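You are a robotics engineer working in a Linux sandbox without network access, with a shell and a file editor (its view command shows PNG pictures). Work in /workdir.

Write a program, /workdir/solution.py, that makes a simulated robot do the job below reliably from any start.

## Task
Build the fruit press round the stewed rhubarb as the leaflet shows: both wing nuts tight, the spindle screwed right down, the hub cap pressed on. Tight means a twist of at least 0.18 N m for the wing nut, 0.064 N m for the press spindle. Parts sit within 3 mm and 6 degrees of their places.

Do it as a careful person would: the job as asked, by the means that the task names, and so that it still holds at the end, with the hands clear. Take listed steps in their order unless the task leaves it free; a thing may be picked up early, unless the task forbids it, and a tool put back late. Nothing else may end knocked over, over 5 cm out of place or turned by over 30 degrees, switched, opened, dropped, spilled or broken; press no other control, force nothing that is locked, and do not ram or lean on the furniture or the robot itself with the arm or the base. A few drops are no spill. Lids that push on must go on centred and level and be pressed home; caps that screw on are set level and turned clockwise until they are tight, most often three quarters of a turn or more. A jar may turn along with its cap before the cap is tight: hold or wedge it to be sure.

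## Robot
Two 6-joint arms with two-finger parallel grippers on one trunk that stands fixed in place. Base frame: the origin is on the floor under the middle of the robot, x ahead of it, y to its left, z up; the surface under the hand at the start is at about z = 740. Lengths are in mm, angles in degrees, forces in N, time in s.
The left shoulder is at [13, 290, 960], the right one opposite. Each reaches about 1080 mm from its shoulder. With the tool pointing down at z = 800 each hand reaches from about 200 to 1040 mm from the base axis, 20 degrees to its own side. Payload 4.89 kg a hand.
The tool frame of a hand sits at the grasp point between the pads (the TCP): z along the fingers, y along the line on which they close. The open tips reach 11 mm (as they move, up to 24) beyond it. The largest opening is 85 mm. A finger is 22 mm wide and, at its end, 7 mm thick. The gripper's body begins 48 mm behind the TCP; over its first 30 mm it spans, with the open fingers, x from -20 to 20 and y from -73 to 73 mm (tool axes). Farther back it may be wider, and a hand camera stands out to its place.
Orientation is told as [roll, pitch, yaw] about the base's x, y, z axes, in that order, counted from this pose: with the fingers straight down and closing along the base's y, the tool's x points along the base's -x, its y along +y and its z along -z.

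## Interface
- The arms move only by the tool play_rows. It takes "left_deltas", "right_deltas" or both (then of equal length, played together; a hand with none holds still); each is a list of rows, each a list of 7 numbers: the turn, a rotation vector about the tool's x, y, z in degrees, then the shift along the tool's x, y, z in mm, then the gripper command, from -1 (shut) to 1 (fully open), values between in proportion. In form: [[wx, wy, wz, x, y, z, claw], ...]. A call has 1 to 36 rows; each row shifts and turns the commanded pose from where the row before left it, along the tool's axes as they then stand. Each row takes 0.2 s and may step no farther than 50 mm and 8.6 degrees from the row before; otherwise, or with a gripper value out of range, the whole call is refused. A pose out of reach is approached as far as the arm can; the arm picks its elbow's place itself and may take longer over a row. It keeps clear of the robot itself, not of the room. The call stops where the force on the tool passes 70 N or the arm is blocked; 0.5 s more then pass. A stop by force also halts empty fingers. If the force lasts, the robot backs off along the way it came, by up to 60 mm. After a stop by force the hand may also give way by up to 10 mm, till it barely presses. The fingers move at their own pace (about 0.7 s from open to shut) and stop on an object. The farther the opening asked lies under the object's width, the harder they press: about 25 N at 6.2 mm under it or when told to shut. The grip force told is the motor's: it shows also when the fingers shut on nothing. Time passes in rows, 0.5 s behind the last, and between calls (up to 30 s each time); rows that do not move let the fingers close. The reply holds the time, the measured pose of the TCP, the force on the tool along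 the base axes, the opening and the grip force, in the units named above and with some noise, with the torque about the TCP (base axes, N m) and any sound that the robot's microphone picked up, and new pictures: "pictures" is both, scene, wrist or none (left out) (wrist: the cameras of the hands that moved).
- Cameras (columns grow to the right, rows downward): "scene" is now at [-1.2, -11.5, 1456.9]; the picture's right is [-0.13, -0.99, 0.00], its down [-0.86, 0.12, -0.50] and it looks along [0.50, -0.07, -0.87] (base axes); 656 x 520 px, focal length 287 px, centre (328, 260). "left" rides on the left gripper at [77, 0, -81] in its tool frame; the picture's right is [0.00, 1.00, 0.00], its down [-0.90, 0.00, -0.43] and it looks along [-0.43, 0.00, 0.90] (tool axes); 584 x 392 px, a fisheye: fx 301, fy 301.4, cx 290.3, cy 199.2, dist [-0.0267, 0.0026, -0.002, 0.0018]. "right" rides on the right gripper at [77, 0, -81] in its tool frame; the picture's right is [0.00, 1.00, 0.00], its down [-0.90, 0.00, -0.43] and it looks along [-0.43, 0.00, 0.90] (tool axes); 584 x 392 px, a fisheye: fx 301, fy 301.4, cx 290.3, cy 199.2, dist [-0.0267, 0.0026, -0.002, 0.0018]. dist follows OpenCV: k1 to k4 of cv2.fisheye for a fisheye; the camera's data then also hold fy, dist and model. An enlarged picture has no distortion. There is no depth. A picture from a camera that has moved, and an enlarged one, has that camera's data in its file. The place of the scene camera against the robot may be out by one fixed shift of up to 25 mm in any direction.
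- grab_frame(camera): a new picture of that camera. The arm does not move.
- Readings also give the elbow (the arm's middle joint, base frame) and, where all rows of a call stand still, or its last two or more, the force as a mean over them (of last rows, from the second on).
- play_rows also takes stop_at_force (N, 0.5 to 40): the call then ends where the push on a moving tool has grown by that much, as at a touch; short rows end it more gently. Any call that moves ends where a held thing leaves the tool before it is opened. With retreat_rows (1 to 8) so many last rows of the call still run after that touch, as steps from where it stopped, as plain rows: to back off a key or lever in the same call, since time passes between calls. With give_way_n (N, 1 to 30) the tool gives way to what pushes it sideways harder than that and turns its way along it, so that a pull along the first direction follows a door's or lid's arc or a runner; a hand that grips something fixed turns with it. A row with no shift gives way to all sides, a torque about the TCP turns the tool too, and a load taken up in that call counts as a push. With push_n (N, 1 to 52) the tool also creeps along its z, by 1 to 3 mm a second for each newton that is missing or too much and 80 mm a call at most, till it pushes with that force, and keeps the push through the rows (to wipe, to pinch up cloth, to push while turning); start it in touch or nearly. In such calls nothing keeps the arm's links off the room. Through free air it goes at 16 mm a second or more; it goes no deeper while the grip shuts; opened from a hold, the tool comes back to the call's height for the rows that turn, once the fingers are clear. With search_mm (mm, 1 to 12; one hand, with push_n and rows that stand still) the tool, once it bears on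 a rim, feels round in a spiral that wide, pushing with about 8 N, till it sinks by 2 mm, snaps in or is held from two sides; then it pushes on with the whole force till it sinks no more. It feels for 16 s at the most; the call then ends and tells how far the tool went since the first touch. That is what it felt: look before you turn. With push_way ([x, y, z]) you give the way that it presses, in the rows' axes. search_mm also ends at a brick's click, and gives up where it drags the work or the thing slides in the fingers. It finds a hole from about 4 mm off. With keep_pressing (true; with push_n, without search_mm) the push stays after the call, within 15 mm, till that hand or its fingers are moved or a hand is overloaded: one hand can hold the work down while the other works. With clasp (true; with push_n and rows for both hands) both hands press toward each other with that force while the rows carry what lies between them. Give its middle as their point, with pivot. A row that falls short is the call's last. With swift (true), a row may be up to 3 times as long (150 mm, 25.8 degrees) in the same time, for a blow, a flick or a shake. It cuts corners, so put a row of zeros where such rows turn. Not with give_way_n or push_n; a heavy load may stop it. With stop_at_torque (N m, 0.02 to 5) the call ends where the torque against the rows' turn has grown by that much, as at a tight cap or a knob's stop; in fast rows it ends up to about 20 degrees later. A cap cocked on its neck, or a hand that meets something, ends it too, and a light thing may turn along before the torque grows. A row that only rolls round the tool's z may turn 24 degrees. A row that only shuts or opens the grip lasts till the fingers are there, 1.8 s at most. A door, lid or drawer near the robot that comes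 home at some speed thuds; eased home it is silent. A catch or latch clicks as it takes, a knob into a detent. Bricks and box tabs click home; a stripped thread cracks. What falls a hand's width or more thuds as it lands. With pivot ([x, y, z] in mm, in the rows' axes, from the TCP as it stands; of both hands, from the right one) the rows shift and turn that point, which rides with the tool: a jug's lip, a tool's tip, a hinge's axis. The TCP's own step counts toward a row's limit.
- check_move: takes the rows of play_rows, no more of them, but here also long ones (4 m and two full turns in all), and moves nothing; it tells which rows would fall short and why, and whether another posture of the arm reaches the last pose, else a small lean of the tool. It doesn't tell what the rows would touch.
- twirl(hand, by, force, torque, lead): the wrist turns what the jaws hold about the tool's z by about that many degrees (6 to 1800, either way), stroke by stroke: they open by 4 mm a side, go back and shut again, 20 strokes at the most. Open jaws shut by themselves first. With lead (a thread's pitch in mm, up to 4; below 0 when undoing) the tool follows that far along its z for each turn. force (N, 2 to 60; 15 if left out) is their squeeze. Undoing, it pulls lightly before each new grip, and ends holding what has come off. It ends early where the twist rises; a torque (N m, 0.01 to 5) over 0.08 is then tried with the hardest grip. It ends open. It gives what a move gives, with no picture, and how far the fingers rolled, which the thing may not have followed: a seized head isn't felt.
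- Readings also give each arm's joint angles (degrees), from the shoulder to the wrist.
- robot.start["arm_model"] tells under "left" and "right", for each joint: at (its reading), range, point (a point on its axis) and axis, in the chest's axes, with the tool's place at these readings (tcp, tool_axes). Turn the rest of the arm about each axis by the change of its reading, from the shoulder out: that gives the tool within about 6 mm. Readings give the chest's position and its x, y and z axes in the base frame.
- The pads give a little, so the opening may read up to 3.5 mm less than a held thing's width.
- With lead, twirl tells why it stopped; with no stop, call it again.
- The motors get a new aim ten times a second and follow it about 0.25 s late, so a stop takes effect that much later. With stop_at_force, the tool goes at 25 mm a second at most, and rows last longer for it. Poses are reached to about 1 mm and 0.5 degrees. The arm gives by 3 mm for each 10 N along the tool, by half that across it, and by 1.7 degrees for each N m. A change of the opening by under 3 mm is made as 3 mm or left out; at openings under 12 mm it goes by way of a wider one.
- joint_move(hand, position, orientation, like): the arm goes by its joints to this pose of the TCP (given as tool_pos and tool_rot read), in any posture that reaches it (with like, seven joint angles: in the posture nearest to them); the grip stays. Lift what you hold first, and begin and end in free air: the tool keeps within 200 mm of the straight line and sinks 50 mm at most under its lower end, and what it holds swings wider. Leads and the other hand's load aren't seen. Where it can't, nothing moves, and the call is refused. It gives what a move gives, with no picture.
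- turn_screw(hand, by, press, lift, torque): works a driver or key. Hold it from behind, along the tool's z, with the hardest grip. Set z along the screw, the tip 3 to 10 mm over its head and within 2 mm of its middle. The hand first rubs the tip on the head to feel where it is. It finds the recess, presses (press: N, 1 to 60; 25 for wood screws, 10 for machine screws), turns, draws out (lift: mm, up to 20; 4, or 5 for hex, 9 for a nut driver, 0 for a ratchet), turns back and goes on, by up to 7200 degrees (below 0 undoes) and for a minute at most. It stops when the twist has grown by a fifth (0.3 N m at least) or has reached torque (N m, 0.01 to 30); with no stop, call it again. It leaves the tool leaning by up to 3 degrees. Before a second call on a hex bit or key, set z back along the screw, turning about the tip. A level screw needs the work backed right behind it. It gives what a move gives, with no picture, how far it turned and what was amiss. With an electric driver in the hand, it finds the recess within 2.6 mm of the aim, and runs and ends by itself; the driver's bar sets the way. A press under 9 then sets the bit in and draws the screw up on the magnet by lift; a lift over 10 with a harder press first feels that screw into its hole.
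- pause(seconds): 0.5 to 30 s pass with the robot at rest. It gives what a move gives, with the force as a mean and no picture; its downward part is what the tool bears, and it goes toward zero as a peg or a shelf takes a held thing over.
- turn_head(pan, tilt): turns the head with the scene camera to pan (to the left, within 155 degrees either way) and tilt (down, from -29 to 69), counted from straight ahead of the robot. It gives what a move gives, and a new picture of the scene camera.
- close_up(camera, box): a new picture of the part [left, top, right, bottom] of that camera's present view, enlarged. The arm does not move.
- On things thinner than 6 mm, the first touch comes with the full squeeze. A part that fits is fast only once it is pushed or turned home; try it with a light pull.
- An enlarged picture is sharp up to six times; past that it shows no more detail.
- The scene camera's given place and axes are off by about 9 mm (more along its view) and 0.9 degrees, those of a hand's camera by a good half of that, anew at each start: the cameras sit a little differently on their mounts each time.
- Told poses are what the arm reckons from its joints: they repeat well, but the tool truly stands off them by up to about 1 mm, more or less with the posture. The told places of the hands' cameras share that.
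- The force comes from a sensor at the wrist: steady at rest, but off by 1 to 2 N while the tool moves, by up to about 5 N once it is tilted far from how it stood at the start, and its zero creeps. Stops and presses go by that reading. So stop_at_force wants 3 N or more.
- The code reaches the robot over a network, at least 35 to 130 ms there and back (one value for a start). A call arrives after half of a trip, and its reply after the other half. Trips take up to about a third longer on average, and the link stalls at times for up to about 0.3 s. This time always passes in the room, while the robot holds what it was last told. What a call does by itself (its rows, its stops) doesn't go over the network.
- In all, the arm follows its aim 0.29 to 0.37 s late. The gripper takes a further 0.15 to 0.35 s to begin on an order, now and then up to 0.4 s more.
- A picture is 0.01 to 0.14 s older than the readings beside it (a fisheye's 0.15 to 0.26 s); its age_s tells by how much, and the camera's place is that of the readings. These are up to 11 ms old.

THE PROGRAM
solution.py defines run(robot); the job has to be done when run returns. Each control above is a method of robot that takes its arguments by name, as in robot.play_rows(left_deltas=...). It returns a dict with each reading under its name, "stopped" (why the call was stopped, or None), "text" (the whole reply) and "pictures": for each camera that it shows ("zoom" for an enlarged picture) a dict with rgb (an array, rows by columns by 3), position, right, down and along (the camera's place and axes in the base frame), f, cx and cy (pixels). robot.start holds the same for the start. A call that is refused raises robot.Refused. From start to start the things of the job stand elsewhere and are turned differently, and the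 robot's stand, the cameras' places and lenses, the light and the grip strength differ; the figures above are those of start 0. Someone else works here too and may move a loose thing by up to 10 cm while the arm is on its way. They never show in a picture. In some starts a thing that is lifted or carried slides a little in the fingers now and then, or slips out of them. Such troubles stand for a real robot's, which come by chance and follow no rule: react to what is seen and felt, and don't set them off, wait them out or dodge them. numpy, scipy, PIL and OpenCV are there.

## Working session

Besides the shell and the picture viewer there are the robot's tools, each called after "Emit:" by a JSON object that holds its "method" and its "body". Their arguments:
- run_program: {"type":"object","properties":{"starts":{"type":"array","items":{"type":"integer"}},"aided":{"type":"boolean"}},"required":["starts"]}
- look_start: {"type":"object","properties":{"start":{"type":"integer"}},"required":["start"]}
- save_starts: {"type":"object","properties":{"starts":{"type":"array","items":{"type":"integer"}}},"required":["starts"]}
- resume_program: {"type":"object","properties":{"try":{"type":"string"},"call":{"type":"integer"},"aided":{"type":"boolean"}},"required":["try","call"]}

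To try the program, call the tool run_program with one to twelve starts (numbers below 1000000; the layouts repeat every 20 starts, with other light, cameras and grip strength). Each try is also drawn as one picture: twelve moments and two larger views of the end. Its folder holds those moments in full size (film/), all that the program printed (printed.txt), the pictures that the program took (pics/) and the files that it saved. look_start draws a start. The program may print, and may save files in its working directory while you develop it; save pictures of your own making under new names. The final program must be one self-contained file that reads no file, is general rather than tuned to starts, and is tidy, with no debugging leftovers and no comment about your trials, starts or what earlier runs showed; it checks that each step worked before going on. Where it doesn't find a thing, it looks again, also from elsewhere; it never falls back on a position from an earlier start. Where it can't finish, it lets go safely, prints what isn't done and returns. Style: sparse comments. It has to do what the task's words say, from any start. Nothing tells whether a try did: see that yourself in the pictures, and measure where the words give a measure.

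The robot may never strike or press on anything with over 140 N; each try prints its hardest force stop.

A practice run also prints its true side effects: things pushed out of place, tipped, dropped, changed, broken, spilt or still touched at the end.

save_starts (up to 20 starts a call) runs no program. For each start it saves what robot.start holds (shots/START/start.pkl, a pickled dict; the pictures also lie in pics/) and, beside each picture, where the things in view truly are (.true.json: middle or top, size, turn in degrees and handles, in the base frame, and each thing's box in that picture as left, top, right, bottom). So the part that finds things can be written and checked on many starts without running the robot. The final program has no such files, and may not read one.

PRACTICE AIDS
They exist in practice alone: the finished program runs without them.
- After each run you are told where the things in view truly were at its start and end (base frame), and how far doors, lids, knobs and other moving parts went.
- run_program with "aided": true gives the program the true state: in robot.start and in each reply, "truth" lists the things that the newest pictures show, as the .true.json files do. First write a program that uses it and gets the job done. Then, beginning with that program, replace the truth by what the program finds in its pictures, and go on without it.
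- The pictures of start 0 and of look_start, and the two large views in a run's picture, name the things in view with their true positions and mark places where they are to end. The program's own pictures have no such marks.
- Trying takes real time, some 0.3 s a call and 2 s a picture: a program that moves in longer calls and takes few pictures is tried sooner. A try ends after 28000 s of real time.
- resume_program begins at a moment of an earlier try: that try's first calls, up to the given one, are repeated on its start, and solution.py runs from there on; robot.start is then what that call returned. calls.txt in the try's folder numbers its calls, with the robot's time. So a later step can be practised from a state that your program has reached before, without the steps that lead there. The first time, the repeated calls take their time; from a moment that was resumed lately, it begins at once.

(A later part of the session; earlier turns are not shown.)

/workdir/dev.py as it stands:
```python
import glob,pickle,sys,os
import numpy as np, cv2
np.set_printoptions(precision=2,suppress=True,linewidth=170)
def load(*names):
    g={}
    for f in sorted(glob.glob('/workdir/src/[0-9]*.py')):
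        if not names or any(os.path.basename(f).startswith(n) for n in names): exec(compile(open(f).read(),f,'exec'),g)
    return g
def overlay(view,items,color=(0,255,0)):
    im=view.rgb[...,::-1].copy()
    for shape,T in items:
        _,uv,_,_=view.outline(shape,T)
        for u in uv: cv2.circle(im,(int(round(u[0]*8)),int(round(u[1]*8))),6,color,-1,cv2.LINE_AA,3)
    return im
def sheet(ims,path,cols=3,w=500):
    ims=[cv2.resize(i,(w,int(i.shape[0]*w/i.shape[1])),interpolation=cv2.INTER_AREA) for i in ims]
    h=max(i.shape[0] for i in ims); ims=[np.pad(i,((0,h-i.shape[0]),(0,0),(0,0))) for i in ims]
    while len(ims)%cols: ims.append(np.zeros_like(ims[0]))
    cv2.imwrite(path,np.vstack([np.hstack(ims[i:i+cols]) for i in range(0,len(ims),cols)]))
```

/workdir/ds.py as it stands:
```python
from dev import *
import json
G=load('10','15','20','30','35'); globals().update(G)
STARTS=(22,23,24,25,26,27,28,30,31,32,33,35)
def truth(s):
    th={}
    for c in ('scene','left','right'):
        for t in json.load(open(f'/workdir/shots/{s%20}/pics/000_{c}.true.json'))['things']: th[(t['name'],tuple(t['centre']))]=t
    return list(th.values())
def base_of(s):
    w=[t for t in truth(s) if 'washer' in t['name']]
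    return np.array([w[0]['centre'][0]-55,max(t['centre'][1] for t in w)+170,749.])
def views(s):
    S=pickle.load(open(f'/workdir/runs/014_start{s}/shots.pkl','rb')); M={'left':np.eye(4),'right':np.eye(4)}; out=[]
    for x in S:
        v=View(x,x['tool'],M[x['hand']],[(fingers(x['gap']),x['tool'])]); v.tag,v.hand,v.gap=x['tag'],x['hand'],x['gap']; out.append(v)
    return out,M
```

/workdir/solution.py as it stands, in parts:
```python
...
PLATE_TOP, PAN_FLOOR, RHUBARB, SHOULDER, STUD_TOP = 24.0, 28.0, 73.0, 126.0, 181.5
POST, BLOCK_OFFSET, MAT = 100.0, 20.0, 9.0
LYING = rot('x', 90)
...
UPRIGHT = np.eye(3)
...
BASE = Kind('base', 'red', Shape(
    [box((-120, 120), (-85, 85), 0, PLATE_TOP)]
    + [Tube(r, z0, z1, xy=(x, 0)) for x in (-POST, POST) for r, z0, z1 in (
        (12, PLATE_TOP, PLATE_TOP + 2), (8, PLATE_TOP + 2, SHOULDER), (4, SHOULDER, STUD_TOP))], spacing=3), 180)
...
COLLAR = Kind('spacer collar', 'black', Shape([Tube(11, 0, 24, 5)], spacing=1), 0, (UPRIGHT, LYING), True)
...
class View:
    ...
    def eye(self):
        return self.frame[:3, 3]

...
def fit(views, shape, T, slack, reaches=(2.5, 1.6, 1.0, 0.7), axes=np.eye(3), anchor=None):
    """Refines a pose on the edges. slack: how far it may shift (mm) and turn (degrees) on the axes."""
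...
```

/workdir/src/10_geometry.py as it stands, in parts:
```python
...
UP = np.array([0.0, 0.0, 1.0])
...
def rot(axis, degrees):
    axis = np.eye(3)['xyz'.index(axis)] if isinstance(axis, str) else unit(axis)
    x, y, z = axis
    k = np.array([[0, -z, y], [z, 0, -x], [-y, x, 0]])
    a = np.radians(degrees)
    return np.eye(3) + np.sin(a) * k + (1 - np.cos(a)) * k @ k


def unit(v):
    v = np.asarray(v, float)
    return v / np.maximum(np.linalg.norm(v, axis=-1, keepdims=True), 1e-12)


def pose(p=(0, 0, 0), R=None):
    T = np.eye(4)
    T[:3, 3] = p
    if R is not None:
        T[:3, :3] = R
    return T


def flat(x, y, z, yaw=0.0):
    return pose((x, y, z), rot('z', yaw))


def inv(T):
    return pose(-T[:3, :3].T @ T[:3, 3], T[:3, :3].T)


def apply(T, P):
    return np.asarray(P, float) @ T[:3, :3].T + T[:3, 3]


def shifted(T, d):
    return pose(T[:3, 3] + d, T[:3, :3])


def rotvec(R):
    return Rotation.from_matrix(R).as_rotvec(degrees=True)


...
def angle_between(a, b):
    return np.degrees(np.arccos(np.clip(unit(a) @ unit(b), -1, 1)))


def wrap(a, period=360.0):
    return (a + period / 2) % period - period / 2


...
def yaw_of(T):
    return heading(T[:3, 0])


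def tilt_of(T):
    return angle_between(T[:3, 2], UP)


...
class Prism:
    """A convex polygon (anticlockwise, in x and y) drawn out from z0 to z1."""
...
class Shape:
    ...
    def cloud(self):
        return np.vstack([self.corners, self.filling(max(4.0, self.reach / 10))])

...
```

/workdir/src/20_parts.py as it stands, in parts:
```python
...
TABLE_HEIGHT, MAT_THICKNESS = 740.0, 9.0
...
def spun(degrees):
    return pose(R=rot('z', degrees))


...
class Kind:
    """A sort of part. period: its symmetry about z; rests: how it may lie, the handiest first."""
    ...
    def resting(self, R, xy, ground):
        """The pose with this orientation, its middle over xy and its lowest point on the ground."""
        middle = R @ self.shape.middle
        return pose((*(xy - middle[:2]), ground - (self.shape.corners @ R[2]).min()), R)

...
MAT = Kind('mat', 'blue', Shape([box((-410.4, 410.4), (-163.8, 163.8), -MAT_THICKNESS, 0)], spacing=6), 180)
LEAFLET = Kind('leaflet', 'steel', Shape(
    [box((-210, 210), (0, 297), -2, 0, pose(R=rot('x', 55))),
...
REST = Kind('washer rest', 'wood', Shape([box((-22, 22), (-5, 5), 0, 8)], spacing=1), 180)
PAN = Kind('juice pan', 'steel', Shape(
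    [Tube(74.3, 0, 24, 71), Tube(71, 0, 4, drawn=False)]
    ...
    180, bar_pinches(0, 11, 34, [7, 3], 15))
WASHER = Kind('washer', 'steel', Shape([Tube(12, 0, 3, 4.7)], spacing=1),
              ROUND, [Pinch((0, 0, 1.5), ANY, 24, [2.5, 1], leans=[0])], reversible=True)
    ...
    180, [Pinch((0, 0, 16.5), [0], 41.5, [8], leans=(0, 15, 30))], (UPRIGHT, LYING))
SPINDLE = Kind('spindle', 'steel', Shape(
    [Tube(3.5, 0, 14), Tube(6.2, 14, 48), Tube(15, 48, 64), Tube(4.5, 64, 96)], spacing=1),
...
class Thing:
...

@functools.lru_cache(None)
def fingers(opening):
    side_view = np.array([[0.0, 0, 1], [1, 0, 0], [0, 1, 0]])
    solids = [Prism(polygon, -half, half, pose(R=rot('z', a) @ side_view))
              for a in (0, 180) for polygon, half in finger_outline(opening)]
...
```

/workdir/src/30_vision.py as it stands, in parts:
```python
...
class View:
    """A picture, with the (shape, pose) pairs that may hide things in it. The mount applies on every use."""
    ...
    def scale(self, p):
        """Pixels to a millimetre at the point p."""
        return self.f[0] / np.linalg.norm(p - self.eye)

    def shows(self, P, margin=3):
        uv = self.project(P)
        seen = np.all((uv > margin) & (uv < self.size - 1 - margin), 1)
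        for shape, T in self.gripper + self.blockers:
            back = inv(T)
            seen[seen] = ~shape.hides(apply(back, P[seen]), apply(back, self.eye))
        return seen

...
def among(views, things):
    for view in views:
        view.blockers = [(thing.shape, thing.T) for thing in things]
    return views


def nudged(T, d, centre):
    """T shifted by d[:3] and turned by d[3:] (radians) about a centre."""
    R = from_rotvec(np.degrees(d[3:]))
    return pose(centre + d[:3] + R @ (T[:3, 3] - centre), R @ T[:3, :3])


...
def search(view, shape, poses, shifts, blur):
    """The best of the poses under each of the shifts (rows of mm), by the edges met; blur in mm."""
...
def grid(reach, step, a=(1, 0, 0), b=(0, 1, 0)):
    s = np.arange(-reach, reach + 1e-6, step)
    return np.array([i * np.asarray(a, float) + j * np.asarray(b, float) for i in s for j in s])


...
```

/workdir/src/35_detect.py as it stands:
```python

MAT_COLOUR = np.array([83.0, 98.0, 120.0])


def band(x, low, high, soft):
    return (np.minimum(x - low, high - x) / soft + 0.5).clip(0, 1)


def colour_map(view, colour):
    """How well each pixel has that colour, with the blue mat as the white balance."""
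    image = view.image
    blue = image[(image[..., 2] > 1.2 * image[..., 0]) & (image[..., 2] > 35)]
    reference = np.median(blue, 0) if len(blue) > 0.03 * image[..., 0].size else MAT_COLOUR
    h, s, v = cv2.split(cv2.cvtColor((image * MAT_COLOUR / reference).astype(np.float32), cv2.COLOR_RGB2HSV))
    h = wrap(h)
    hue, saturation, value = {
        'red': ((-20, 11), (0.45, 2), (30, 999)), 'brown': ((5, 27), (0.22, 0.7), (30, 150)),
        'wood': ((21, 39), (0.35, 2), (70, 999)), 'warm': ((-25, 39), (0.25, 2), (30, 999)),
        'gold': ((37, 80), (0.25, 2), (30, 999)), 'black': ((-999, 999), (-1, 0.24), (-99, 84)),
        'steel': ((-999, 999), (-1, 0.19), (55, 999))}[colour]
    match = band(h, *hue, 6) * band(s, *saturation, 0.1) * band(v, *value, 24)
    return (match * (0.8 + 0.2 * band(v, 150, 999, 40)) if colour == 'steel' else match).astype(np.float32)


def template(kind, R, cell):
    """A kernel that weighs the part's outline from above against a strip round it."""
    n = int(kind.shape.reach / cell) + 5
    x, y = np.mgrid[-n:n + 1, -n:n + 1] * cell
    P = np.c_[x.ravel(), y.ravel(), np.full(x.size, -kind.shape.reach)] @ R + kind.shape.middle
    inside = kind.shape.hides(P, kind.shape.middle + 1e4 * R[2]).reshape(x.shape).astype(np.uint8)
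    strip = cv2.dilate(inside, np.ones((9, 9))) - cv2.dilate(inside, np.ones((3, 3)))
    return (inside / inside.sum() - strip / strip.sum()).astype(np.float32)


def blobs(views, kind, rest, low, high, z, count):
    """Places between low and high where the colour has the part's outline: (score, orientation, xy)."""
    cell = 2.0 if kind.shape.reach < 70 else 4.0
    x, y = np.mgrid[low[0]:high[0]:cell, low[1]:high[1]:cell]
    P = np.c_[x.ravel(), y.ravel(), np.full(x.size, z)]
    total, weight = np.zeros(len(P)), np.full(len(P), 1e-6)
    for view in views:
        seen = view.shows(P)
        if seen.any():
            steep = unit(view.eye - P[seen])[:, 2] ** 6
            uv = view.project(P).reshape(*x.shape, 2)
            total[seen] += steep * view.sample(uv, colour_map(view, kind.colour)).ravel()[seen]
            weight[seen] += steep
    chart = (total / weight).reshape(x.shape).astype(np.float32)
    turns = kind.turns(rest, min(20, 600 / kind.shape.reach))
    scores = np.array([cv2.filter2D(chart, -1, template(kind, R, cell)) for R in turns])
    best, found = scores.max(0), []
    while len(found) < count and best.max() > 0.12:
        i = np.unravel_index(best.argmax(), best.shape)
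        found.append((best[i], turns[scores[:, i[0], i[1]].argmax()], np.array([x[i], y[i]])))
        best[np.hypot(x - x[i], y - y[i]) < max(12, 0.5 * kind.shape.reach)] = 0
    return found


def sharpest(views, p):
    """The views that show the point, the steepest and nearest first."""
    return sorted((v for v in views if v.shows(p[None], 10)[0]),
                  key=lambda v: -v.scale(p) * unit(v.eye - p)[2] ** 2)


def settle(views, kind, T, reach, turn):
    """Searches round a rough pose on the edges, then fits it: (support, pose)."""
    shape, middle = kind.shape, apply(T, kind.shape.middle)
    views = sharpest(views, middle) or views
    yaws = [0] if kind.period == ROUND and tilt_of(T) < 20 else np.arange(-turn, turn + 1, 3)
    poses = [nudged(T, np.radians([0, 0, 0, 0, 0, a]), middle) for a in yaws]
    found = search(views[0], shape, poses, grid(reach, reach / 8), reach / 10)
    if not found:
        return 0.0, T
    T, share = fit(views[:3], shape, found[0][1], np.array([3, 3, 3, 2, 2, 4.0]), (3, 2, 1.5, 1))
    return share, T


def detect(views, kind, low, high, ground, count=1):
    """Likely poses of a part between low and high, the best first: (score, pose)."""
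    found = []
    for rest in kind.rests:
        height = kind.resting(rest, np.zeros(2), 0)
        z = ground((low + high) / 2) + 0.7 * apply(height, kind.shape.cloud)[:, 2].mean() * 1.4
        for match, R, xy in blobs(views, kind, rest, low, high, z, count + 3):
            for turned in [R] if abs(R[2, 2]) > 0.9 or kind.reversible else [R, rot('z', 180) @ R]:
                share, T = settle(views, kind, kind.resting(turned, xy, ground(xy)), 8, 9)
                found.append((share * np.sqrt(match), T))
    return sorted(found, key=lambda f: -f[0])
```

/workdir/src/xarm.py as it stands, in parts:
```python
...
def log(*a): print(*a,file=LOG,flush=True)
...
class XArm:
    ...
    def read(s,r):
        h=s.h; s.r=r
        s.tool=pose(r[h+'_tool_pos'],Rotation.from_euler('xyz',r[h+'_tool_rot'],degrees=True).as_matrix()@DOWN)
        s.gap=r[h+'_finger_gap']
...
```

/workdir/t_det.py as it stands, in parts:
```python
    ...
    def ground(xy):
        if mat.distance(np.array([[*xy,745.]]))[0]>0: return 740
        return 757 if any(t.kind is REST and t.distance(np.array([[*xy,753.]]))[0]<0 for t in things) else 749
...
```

View /workdir/pics/a.png

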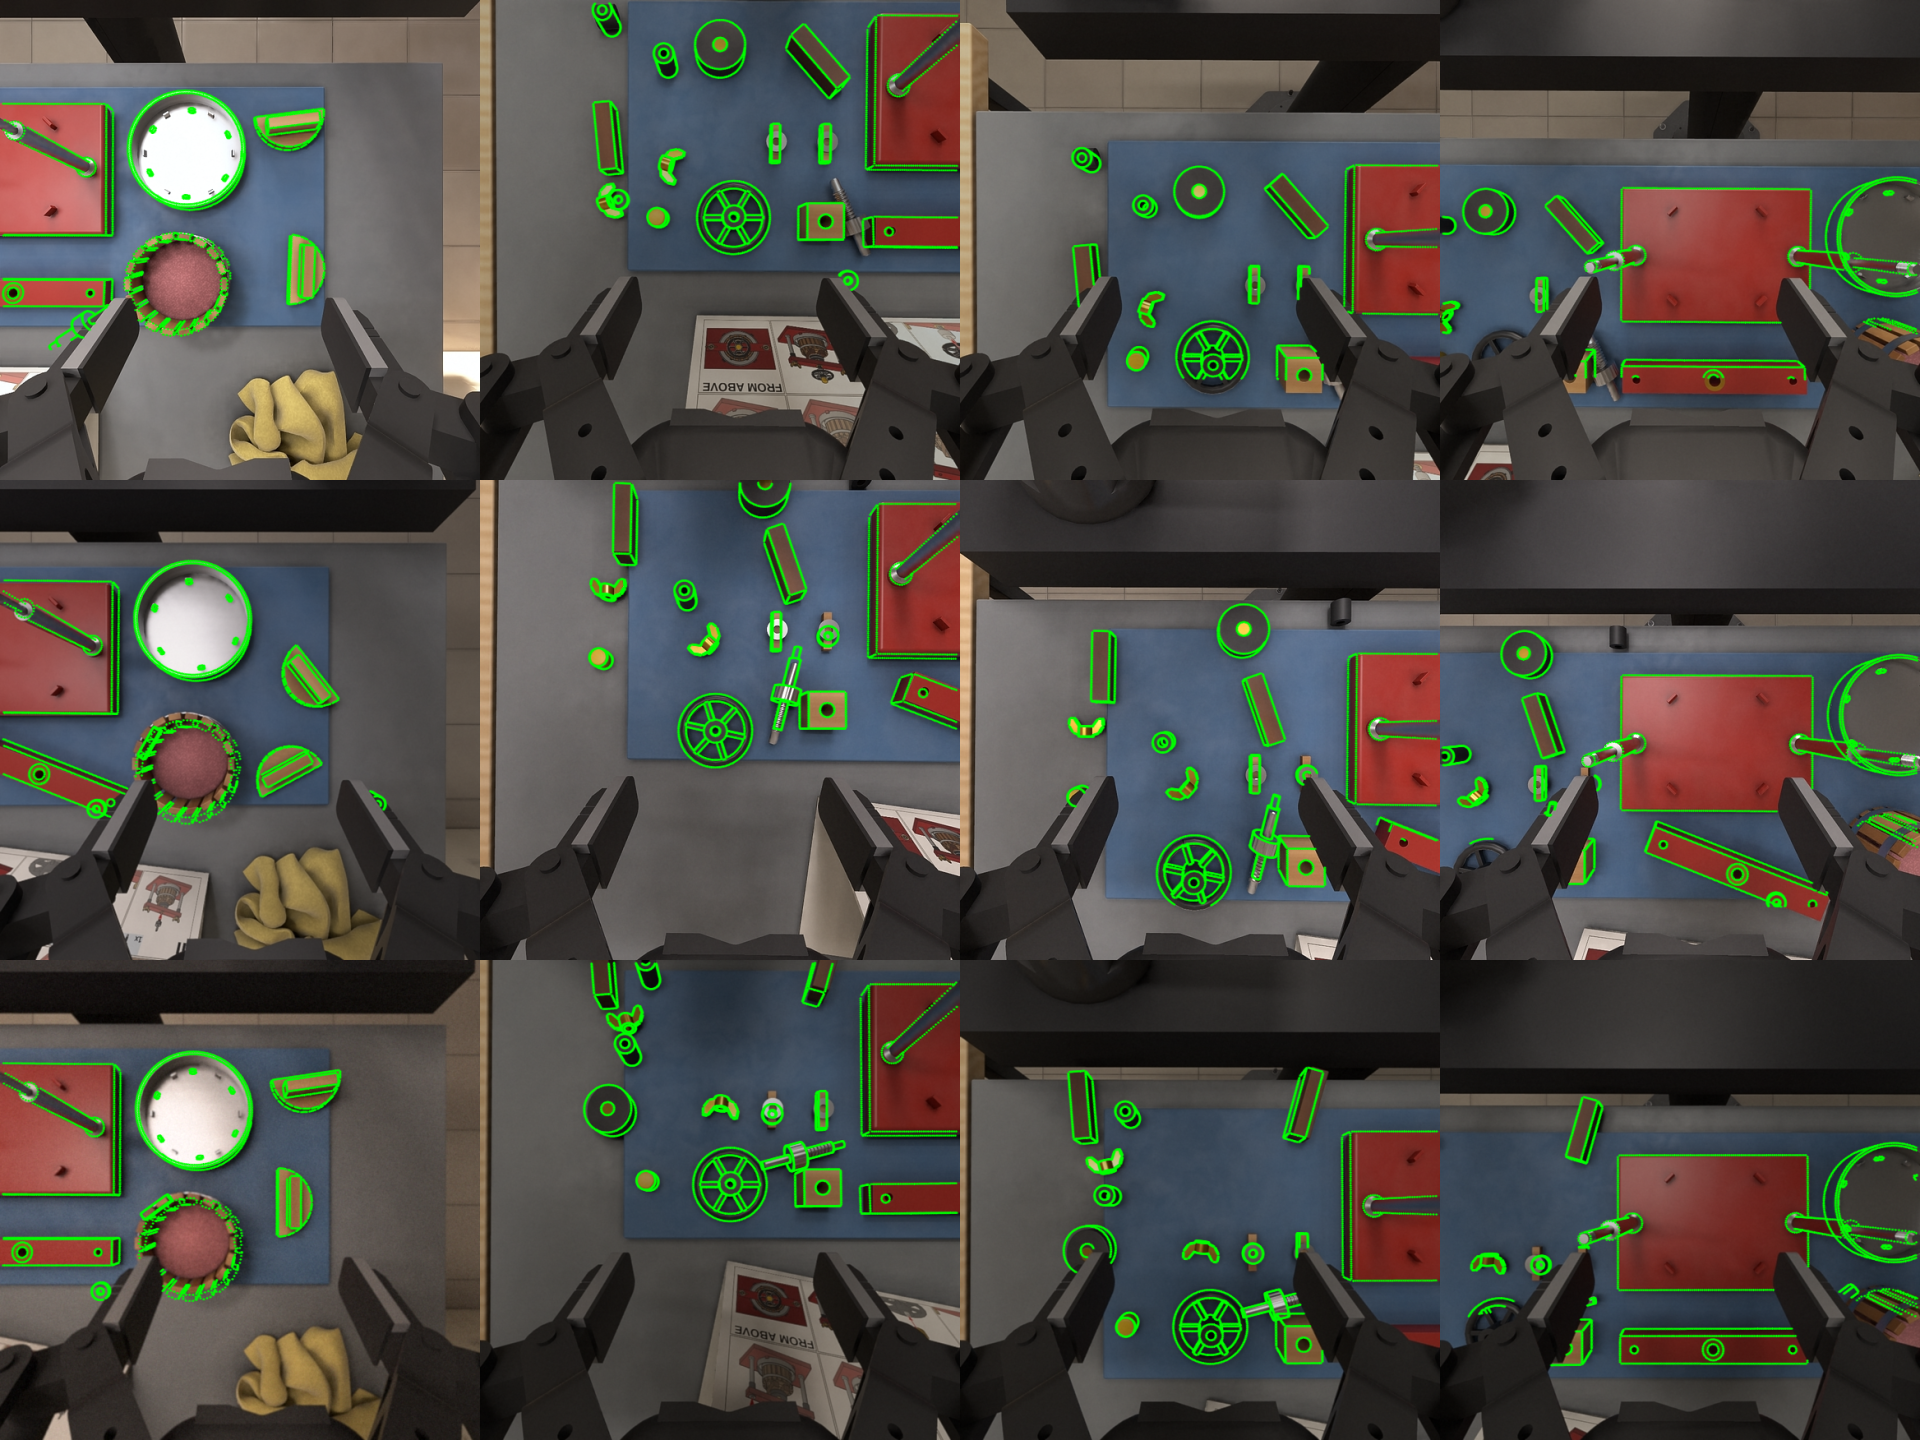

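```bash
cd /workdir && python3 - <<'E'
s=open('src/35_detect.py').read()
old=s[s.index("def colour_map"):s.index("def template")]
new='''def colour_map(view, colour):
    """How well each pixel has that colour, with the blue mat as the white balance."""
    image = view.image
    blue = image[(image[..., 2] > 1.2 * image[..., 0]) & (image[..., 2] > 35)]
    reference = np.median(blue, 0) if len(blue) > 0.03 * image[..., 0].size else MAT_COLOUR
    h, s, v = cv2.split(cv2.cvtColor((image * MAT_COLOUR / reference).astype(np.float32), cv2.COLOR_RGB2HSV))
    hue, saturation, value = COLOURS[colour]
    match = band(wrap(h), *hue, 6) * band(s, *saturation, 0.1) * band(v, *value, 24)
    if colour == 'mirror':
        width = int(40 * view.scale(view.eye * [1, 1, 0] + TABLE_HEIGHT * UP)) * 2 + 1
        surround = cv2.medianBlur(view.rgb, min(width, 255)).astype(np.float32)
        change = np.log((image + 10) / (surround + 10))
        match *= (5 * np.ptp(change, axis=2) + 2 * np.abs(change.mean(2)) - 0.3).clip(0, 1)
    return match.astype(np.float32)


'''
s=s.replace(old,new)
s=s.replace('''MAT_COLOUR = np.array([83.0, 98.0, 120.0])
''','''MAT_COLOUR = np.array([83.0, 98.0, 120.0])
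OPEN = (-999, 999)
COLOURS = {
    'red': ((-20, 11), (0.45, 2), (30, 999)), 'brown': ((5, 27), (0.22, 0.7), (30, 150)),
    'wood': ((21, 39), (0.35, 2), (70, 999)), 'warm': ((-25, 39), (0.25, 2), (30, 999)),
    'gold': ((37, 80), (0.25, 2), (30, 999)), 'black': (OPEN, (-1, 0.24), (-99, 84)),
    'grey': (OPEN, (-1, 0.19), (55, 999)), 'mirror': (OPEN, (-1, 0.3), (45, 999))}
''')
old=s[s.index("def settle"):]
new='''def settle(views, kind, T, reach, turn):
    """Searches round a rough pose on the edges, then fits it: (support, pose)."""
    shape, middle = kind.shape, apply(T, kind.shape.middle)
    views = (sharpest(views, middle) or views)[:3]
    if tilt_of(T) < 20 and kind.period <= 60:
        turn = kind.period / 2
    yaws = np.arange(-turn, turn + 1, min(4.0, 150 / shape.reach))
    poses = [nudged(T, np.radians([0, 0, 0, 0, 0, a]), middle) for a in yaws]
    found = search(views[0], shape, poses, grid(reach, reach / 8), reach / 12)
    if not found:
        return 0.0, T
    T = found[0][1]
    starts, ray = [T], unit(views[0].eye - middle)
    for view in views[1:2]:
        if angle_between(view.eye - middle, ray) > 15:
            starts += [f[1] for f in search(view, shape, [T], np.arange(-12, 12.1, 0.75)[:, None] * ray, 0.6)]
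    fits = [fit(views, shape, T, np.array([3, 3, 3, 3, 3, 4.0]), (3, 2, 1.5, 1))[::-1] for T in starts]
    return max(fits, key=lambda f: f[0])


def detect(views, kind, low, high, ground, count=1):
    """Likely poses of a part between low and high, the best first: (score, pose)."""
    found = []
    for rest in kind.rests:
        height = apply(kind.resting(rest, np.zeros(2), 0), kind.shape.cloud)[:, 2].max()
        z = ground((low + high) / 2) + max(10, 0.7 * height)
        for match, R, xy in blobs(views, kind, rest, low, high, z, count + 3):
            for turned in [R] if abs(R[2, 2]) > 0.9 or kind.reversible else [R, rot('z', 180) @ R]:
                share, T = settle(views, kind, kind.resting(turned, xy, ground(xy)), 7 + kind.shape.reach / 10, 9)
                found.append((share * np.sqrt(match), T))
    return sorted(found, key=lambda f: -f[0])
'''
s=s.replace(old,new)
open('src/35_detect.py','w').write(s)
p=open('src/20_parts.py').read()
p=p.replace("Kind('leaflet', 'steel'","Kind('leaflet', 'grey'").replace("Kind('juice pan', 'steel'","Kind('juice pan', 'grey'").replace("Kind('washer', 'steel'","Kind('washer', 'mirror'").replace("Kind('spindle', 'steel'","Kind('spindle', 'mirror'")
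open('src/20_parts.py','w').write(p)
E
(python3 t_det.py 22 23 24 25 26 27 > pics/o1.txt &  python3 t_det.py 28 30 31 32 33 35 > pics/o2.txt; wait); cat pics/o1.txt pics/o2.txt
```

```text
22 47 pan 0.54/1 (0.19); basket 0.70/2 (0.15); beam 0.82/2 (0.34); wheel 0.47/3 (0.08); pad 0.57/1 (0.15); board 0.73/3 0.70/2; block 0.88/2 0.80/4; stand 0.61 (0.32); spindle 0.68/2 (0.28); nut 0.67/3 0.31/736!! (0.28); cap 0.80 (0.35); collar 0.65/3 0.61/1 (0.45); rest 0.88 0.81 (0.61); washer 0.82/9!! 0.73/3 (0.22)
23 48 pan 0.62/1 (0.19); basket 0.74/2 (0.10); beam 0.88/1 (0.35); wheel 0.51/3 (0.12); pad 0.71/2 (0.12); board 0.75/3 0.66/2 (0.24); block 0.80/1 0.73/1; stand 0.68 (0.31); spindle 0.58/3 (0.26); nut 0.73/2 0.68/1 (0.29); cap 0.85 (0.28); collar 0.61/2 0.60/1 (0.45); rest 0.39 0.38; washer 0.84/2 0.79/1 (0.26)
24 51 pan 0.64/0 (0.15); basket 0.71/1 (0.10); beam 0.78/3 (0.47); wheel 0.51/1 (0.12); pad 0.70/1 (0.11); board 0.75/3 0.67/1 (0.20); block 0.93/0 0.79/0; stand 0.70 (0.23); spindle 0.50/2 (0.36); nut 0.72/1 0.71/2 (0.28); cap 0.89 (0.30); collar 0.72/1 0.63/2 (0.45); rest 0.40 0.37 (0.05); washer 0.81/1 0.79/1 (0.38)
25 55 pan 0.64/2 (0.16); basket 0.76/2 (0.10); beam 0.88/3 (0.24); wheel 0.49/2 (0.07); pad 0.79/1 (0.12); board 0.80/2 0.73/3 (0.26); block 0.85/1 0.84/1; stand 0.70 (0.40); spindle 0.58/1 (0.36); nut 0.66/1 0.61/1 (0.36); cap 0.81 (0.32); collar 0.71/1 0.61/1 (0.60); rest 0.80 0.79 (0.73); washer 0.85/2 0.84/2 (0.42)
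26 55 pan 0.55/1 (0.21); basket 0.71/2 (0.12); beam 0.81/1 (0.48); wheel 0.44/1 (0.09); pad 0.60/2 (0.17); board 0.76/2 0.72/2 (0.16); block 0.63/1 0.55/2; stand 0.62 (0.30); spindle 0.48/17!! (0.38); nut 0.55/0 0.50/2 (0.27); cap 0.76 (0.38); collar 0.68/3 0.67/2 (0.29); rest 0.34 0.33 (0.32); washer 0.80/1 0.63/1 (0.50)
27 52 pan 0.53/2 (0.16); basket 0.71/2 (0.06); beam 0.67/2 (0.29); wheel 0.55/1 (0.14); pad 0.70/1 (0.13); board 0.83/2 0.83/2 (0.22); block 0.89/1 0.88/1; stand 0.80 (0.17); spindle 0.47/18!! (0.36); nut 0.66/2 0.59/1 (0.32); cap 0.79 (0.36); collar 0.78/1 0.54/693!! (0.52); rest 0.37 0.37 (0.35); washer 0.82/2 0.79/1 (0.36)
28 53 pan 0.46/2 (0.13); basket 0.57/3 (0.06); beam 0.67/10!! (0.27); wheel 0.45/2 (0.07); pad 0.61/1 (0.15); board 0.75/3 0.73/3; block 0.83/1 0.78/1; stand 0.53 (0.22); spindle 0.56/2 (0.49); nut 0.74/1 0.61/1 (0.27); cap 0.87 (0.28); collar 0.60/2 0.44/4 (0.29); rest 0.75 0.35 (0.33); washer 0.70/2 0.67/2 (0.22)
30 48 pan 0.61/2 (0.15); basket 0.70/1 (0.07); beam 0.74/2 (0.25); wheel 0.43/1 (0.08); pad 0.63/1 (0.19); board 0.86/3 0.80/1 (0.18); block 0.80/1 0.75/1; stand 0.59 (0.37); spindle 0.54/2 (0.27); nut 0.57/1 0.40/3 (0.27); cap 0.90 (0.38); collar 0.58/1 0.57/1 (0.34); rest 0.37 0.33 (0.27); washer 0.69/1 0.67/2 (0.21)
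31 52 pan 0.57/1 (0.15); basket 0.63/2 (0.07); beam 0.81/3 (0.46); wheel 0.45/2 (0.08); pad 0.72/8!! (0.11); board 0.85/3 0.64/3 (0.17); block 0.86/1 0.77/1; stand 0.72 (0.24); spindle 0.56/3 (0.30); nut 0.67/2 0.56/1 (0.22); cap 0.82 (0.23); collar 0.73/2 0.66/2 (0.58); rest 0.40 0.38 (0.20); washer 0.83/2 0.80/1 (0.37)
32 49 pan 0.65/1 (0.16); basket 0.75/3 (0.18); beam 0.83/4 (0.29); wheel 0.47/1 (0.07); pad 0.60/1 (0.17); board 0.81/1 0.77/2; block 0.85/2 0.81/2; stand 0.59 (0.28); spindle 0.78/2 (0.37); nut 0.74/2 0.52/1 (0.28); cap 0.84 (0.58); collar 0.69/2 0.67/1 (0.42); rest 0.38 0.37 (0.24); washer 0.84/1 0.81/1 (0.41)
33 56 pan 0.45/2 (0.22); basket 0.65/2 (0.05); beam 0.77/6 (0.30); wheel 0.48/2 (0.07); pad 0.49/5 (0.17); board 0.79/3 0.70/2 (0.19); block 0.93/1 0.74/1; stand 0.71 (0.35); spindle 0.62/2 (0.30); nut 0.65/1 0.62/1 (0.26); cap 0.86 (0.27); collar 0.73/1 0.65/2 (0.24); rest 0.43 0.37 (0.35); washer 0.83/9!! 0.80/2 (0.47)
35 49 pan 0.54/1 (0.15); basket 0.53/2 (0.06); beam 0.85/1 (0.32); wheel 0.49/0 (0.21); pad 0.64/1 (0.25); board 0.82/1 0.73/2 (0.18); block 0.88/1 0.75/1; stand 0.78 (0.25); spindle 0.61/1 (0.37); nut 0.67/1 0.66/0 (0.28); cap 0.85 (0.28); collar 0.75/1 0.64/3 (0.31); rest 0.40 0.36 (0.36); washer 0.85/0 0.81/0 (0.28)
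```

```bash
cd /workdir && python3 - <<'E'
s=open('src/35_detect.py').read()
s=s.replace('''        seen = view.shows(P)
        if seen.any():''','''        seen = cv2.erode(view.shows(P).reshape(x.shape).astype(np.uint8), np.ones((3, 3))).ravel() > 0
        if seen.any():''')
s=s.replace('''            for turned in [R] if abs(R[2, 2]) > 0.9 or kind.reversible else [R, rot('z', 180) @ R]:
                share, T = settle(views, kind, kind.resting(turned, xy, ground(xy)), 7 + kind.shape.reach / 10, 9)
''','''            T = kind.resting(R, xy, ground(xy))
            ends = [0] if abs(R[2, 2]) > 0.9 or kind.reversible else [0, 180]
            for start in [turned(T, a, apply(T, kind.shape.cloud.mean(0))) for a in ends]:
                share, T = settle(views, kind, start, 7 + kind.shape.reach / 10, 9)
''')
s=s.replace("poses = [nudged(T, np.radians([0, 0, 0, 0, 0, a]), middle) for a in yaws]","poses = [turned(T, a, middle) for a in yaws]")
open('src/35_detect.py','w').write(s)
s=open('src/10_geometry.py').read()
s=s.replace('''def rotvec(R):''','''def turned(T, degrees, centre, axis='z'):
    R = rot(axis, degrees)
    return pose(centre + R @ (T[:3, 3] - centre), R @ T[:3, :3])


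def rotvec(R):''')
open('src/10_geometry.py','w').write(s)
s=open('src/20_parts.py').read()
s=s.replace('''@functools.lru_cache(None)
def fingers(opening):
    side_view = np.array([[0.0, 0, 1], [1, 0, 0], [0, 1, 0]])
    solids = [Prism(polygon, -half, half,''','''@functools.lru_cache(None)
def fingers(opening):
    side_view = np.array([[0.0, 0, 1], [1, 0, 0], [0, 1, 0]])
    solids = [Prism(polygon, -half, half,''')
open('src/20_parts.py','w').write(s)
E
python3 t_det.py 22 27 25
```

```text
22 27 pan 0.54/1 (0.20); basket 0.70/2 (0.15); beam 0.81/2 (0.34); wheel 0.47/3 (0.08); pad 0.57/1 (0.15); board 0.73/3 0.70/2; block 0.88/2 0.80/4; stand 0.61 (0.28); spindle 0.69/2 (0.29); nut 0.67/3 0.31/736!! (0.30); cap 0.80 (0.35); collar 0.65/3 0.62/1 (0.41); rest 0.93 0.90 (0.14); washer 0.83/9!! 0.73/3 (0.22)
27 25 pan 0.53/2 (0.16); basket 0.71/2 (0.06); beam 0.67/2 (0.29); wheel 0.55/1 (0.14); pad 0.70/1 (0.13); board 0.83/2 0.83/2 (0.22); block 0.89/1 0.88/1; stand 0.80 (0.17); spindle 0.49/2 (0.37); nut 0.66/2 0.59/1 (0.31); cap 0.83 (0.37); collar 0.78/1 0.40/184!! (0.37); rest 0.38 0.37 (0.24); washer 0.82/2 0.80/1 (0.43)
25 26 pan 0.65/2 (0.15); basket 0.76/2 (0.10); beam 0.87/3 (0.24); wheel 0.49/2 (0.07); pad 0.79/1 (0.12); board 0.80/2 0.73/3 (0.22); block 0.85/1 0.84/1; stand 0.70 (0.36); spindle 0.59/1 (0.31); nut 0.66/1 0.61/1 (0.36); cap 0.81 (0.31); collar 0.72/1 0.61/1 (0.47); rest 0.82 0.80 (0.72); washer 0.85/2 0.85/2 (0.42)
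```

View /workdir/pics/a.png

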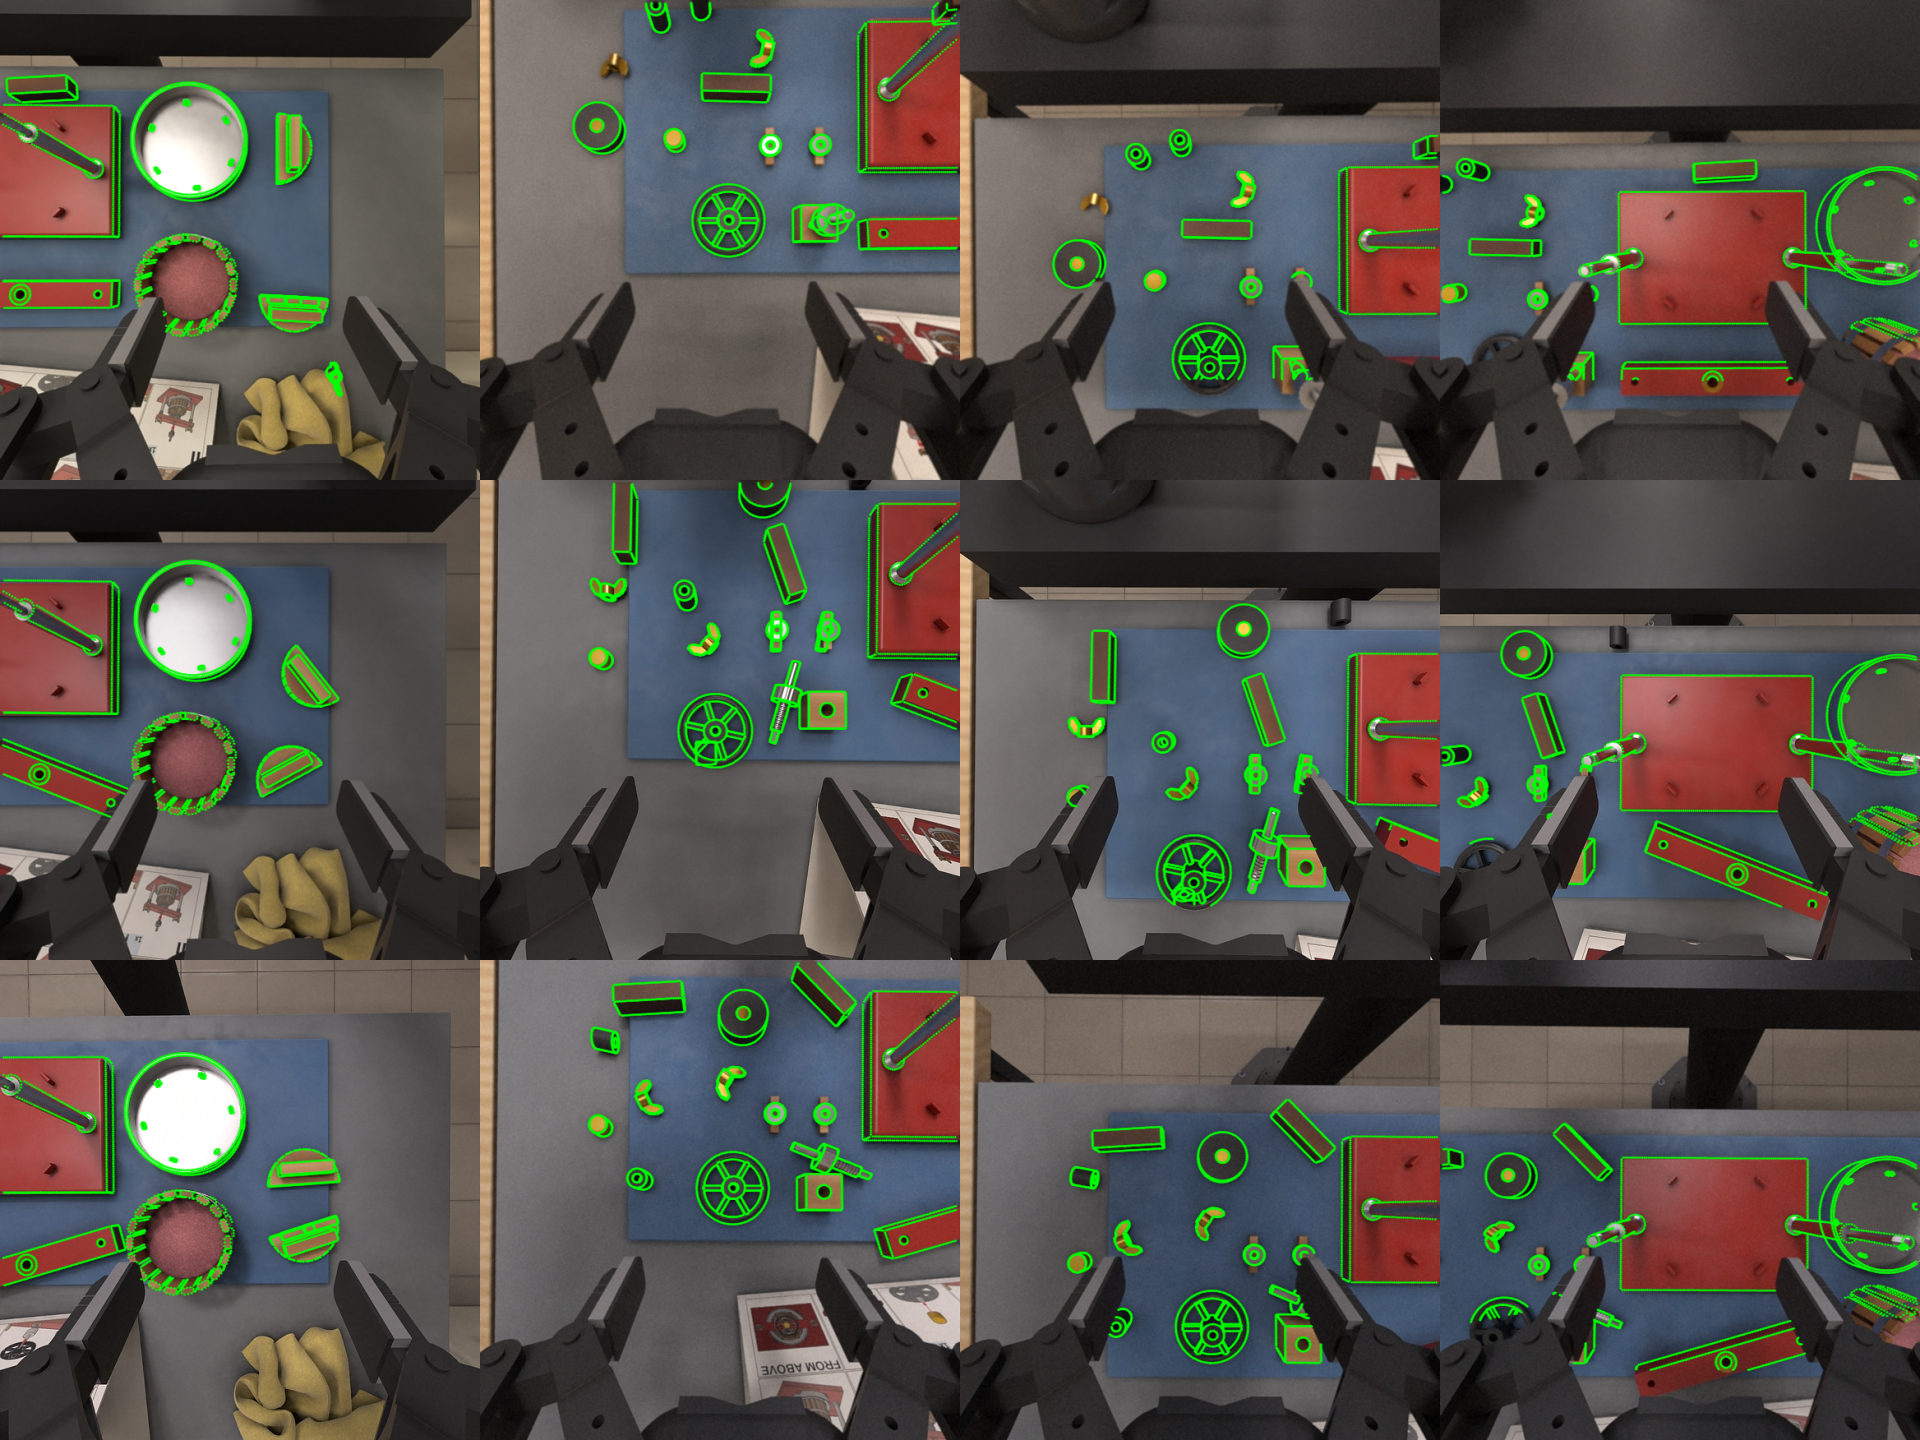

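```bash
cd /workdir && cat > t_d.py <<'E'
from ds import *
s=27; V,M=views(s); B=base_of(s)
for h,m in pickle.load(open(f'pics/M{s}.pkl','rb')).items(): M[h][:]=m
vs=[v for v in V if v.tag=='survey']
for rest in COLLAR.rests:
  for m,R,xy in blobs(vs,COLLAR,rest,np.array([150,-200.]),np.array([260,-80.]),765,3):
    sh,T=settle(vs,COLLAR,COLLAR.resting(R,xy,740),9,9); print(m,xy,sh,apply(T,COLLAR.shape.middle),tilt_of(T))
for m,R,xy in blobs(vs,COLLAR,LYING,B[:2]+(-190,-540),B[:2]+(270,480),765,14): print(round(m,2),xy)
E
python3 t_d.py
cat > src/36_scene.py <<'E'


def find_base(view):
    """The base in a picture of the scene camera, whose height is known only roughly."""
    level = TABLE_HEIGHT + MAT_THICKNESS
    best = (0.0, None)
    for _, R, xy in blobs([view], BASE, UPRIGHT, (180, -600), (1100, 600), level + PLATE_TOP, 2):
        T = BASE.resting(R, xy, level)
        ray = unit(view.eye - T[:3, 3])
        poses = [shifted(T @ spun(a), d * ray) for a in range(-6, 7, 2) for d in range(-45, 46, 15)]
        for _, T in search(view, BASE.shape, poses, grid(24, 2), 2)[:3]:
            best = max(best, fit([view], BASE.shape, T, np.array([20, 20, 20, 0.1, 0.1, 5]), (8, 6, 4, 3))[::-1],
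                       key=lambda f: f[0])
    return best


def find_sheet(view, kind, around, xs, ys, yaws):
    """The mat or the leaflet, sought on a grid of places and yaws counted from a pose."""
    poses = [around @ flat(x, y, 0, a) for x in xs for y in ys for a in yaws]
    T = search(view, kind.shape, poses, grid(24, 3), 3)[0][1]
    return fit([view], kind.shape, T, np.array([20, 20, 4, 0.3, 0.3, 5]), (10, 8, 6, 4))
E
cat > t_sc.py <<'E'
from ds import *
import time
globals().update(load('10','15','20','30','35','36'))
ims=[]
for s in range(20):
    t0=time.time()
    st=pickle.load(open(f'shots/{s}/start.pkl','rb')); v=View(st['pictures']['scene'],np.eye(4),np.eye(4)); B=base_of(s)
    sc,T=find_base(v); T=T@spun(90-yaw_of(T)-wrap(90-yaw_of(T),180)+180)
    among([v],[Thing(BASE,T)])
    m,ms=find_sheet(v,MAT,T,(-50,0,50),(0,50,100),(-4,-2,0,2,4))
    l,ls=find_sheet(v,LEAFLET,shifted(m,(0,0,-9)),range(-200,201,50),(200,250,300),range(-30,31,3))
    print(s,round(sc,2),T[:3,3]-B,round(yaw_of(T),1),'mat',round(ms,2),(inv(T)@m)[:3,3],round(yaw_of(m),1),'leaf',round(ls,2),(inv(T)@l)[:3,3],round(yaw_of(l),1),round(time.time()-t0,1))
    ims.append(overlay(v,[(MAT.shape,m),(LEAFLET.shape,l)])[40:400,110:560])
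sheet(ims,'pics/a.png',5,390)
E
python3 t_sc.py
```

```text
0.46618703 [ 214. -132.] 0.46601498 [ 205.76 -139.43  743.22] 3.33439612907542
0.37767732 [ 202. -136.] 0.47221783 [ 205.69 -139.41  742.98] 3.3516561345562423
0.25253424 [ 164. -148.] 0.101503626 [ 150.03 -145.36  744.11] 1.1450238032762636
0.51756513 [ 208. -134.] 0.7311828 [ 200.93 -138.82  750.76] 91.97805091040676
0.32535878 [ 220. -132.] 0.5291905 [ 209.93 -137.2   752.21] 80.76285230120389
0.2772036 [ 164. -148.] 0.36442816 [ 169.6  -145.68  742.52] 88.53023536038114
0.77 [ 358. -348.]
0.52 [ 208. -134.]
0.51 [ 548. -298.]
0.47 [ 516. -276.]
0.47 [ 210. -268.]
0.46 [ 542. -332.]
0.46 [ 508. -344.]
0.45 [ 186. -524.]
0.43 [ 206. -254.]
0.42 [ 230. -278.]
0.41 [ 242. -272.]
0.41 [ 606. -452.]
0.4 [ 250. -250.]
0.4 [ 488. -288.]
0 0.77 [-10.09  -3.4   12.4 ] -89.8 mat 0.77 [ 0.31 44.25 -0.98] -90.3 leaf 0.89 [ 33.44 239.02  10.23] -91.5 5.2
1 0.77 [11.59 -1.14  1.05] -89.8 mat 0.85 [ 0.73 46.37 -3.48] -90.3 leaf 0.82 [ 77.32 267.58   2.29] -95.5 5.1
2 0.65 [-1.13 -1.63 -1.36] -91.0 mat 0.84 [ 1.04 47.7  -3.9 ] -90.8 leaf 0.92 [-47.39 256.13   6.19] -96.8 5.0
3 0.74 [-1.64 23.37  9.23] -88.9 mat 0.58 [ -2.05 -14.85  -4.48] -89.1 leaf 0.79 [ 42.26 264.89  -0.92] -90.0 5.0
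4 0.72 [12.33 -3.29 14.  ] -89.7 mat 0.87 [ 1.25 47.5  -3.31] -89.8 leaf 0.79 [114.59 256.32   2.55] -91.2 5.1
5 0.73 [-28.02   3.87  -9.97] -89.2 mat 0.75 [-1.74  3.02 -1.62] -89.6 leaf 0.98 [ 65.29 241.23   9.2 ] -83.7 5.2
6 0.68 [ 10.31 -21.28  16.1 ] -90.5 mat 0.59 [  1.13 -13.92  -1.09] -90.6 leaf 0.68 [-21.66 320.69 -13.67] -91.2 5.3
7 0.71 [0.88 2.56 0.93] -90.1 mat 0.82 [ 1.11 46.4  -2.14] -89.9 leaf 0.9 [-36.12 264.78   9.45] -97.7 5.2
8 0.72 [-3.19 11.42 14.35] -90.2 mat 0.66 [ 0.04  2.18 -5.75] -90.3 leaf 0.76 [118.89 309.41 -18.81] -78.7 5.0
9 0.78 [ 0.29 23.2  15.63] -90.2 mat 0.65 [-3.94  3.65 -5.82] -90.4 leaf 0.74 [ 62.73 292.54 -23.5 ] -96.9 5.2
10 0.83 [ 2.16 10.99  7.92] -89.8 mat 0.64 [-0.64 -2.15 -0.51] -89.6 leaf 0.63 [ 11.19 272.51 -13.7 ] -96.5 5.1
11 0.72 [ 5.71 -5.65 10.13] -89.0 mat 0.74 [ 1.48 45.36 -1.78] -89.3 leaf 0.93 [ 76.5  262.59  10.97] -100.8 5.1
12 0.76 [-1.46 -5.56 14.34] -90.7 mat 0.75 [-0.57 44.23  0.28] -90.7 leaf 0.88 [-51.61 254.66   9.89] -100.9 5.1
13 0.68 [-10.52  -9.91  27.48] -89.5 mat 0.7 [ 0.57  1.77 -3.15] -90.6 leaf 0.81 [ 33.2  253.45   6.05] -97.6 5.1
14 0.77 [  3.6   13.43 -18.42] -88.5 mat 0.8 [ 0.87 46.01 -3.09] -89.1 leaf 0.59 [ 59.99 282.71  -7.98] -82.5 4.9
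15 0.82 [-4.69 -5.52  8.82] -89.4 mat 0.77 [ 2.48  2.26 -2.88] -89.5 leaf 0.87 [-23.33 249.77   5.64] -86.0 5.2
16 0.77 [10.31 -7.01 14.11] -89.7 mat 0.83 [ 1.24 45.51 -0.92] -90.0 leaf 0.65 [ -4.34 277.02 -14.19] -91.9 4.8
17 0.74 [ -2.67 -24.53   6.52] -89.3 mat 0.59 [ 2.32 -2.38 -3.36] -89.3 leaf 0.68 [ 93.4  263.96  -6.66] -87.9 5.1
18 0.69 [  7.71   6.08 -10.83] -90.6 mat 0.74 [-2.82  3.62 -4.37] -90.5 leaf 0.81 [-11.91 273.51   3.12] -87.5 4.9
19 0.71 [ 3.2  -3.57 17.22] -89.3 mat 0.74 [-1.02  2.6  -6.24] -89.7 leaf 0.59 [-42.1  287.74 -18.45] -88.5 4.9
```

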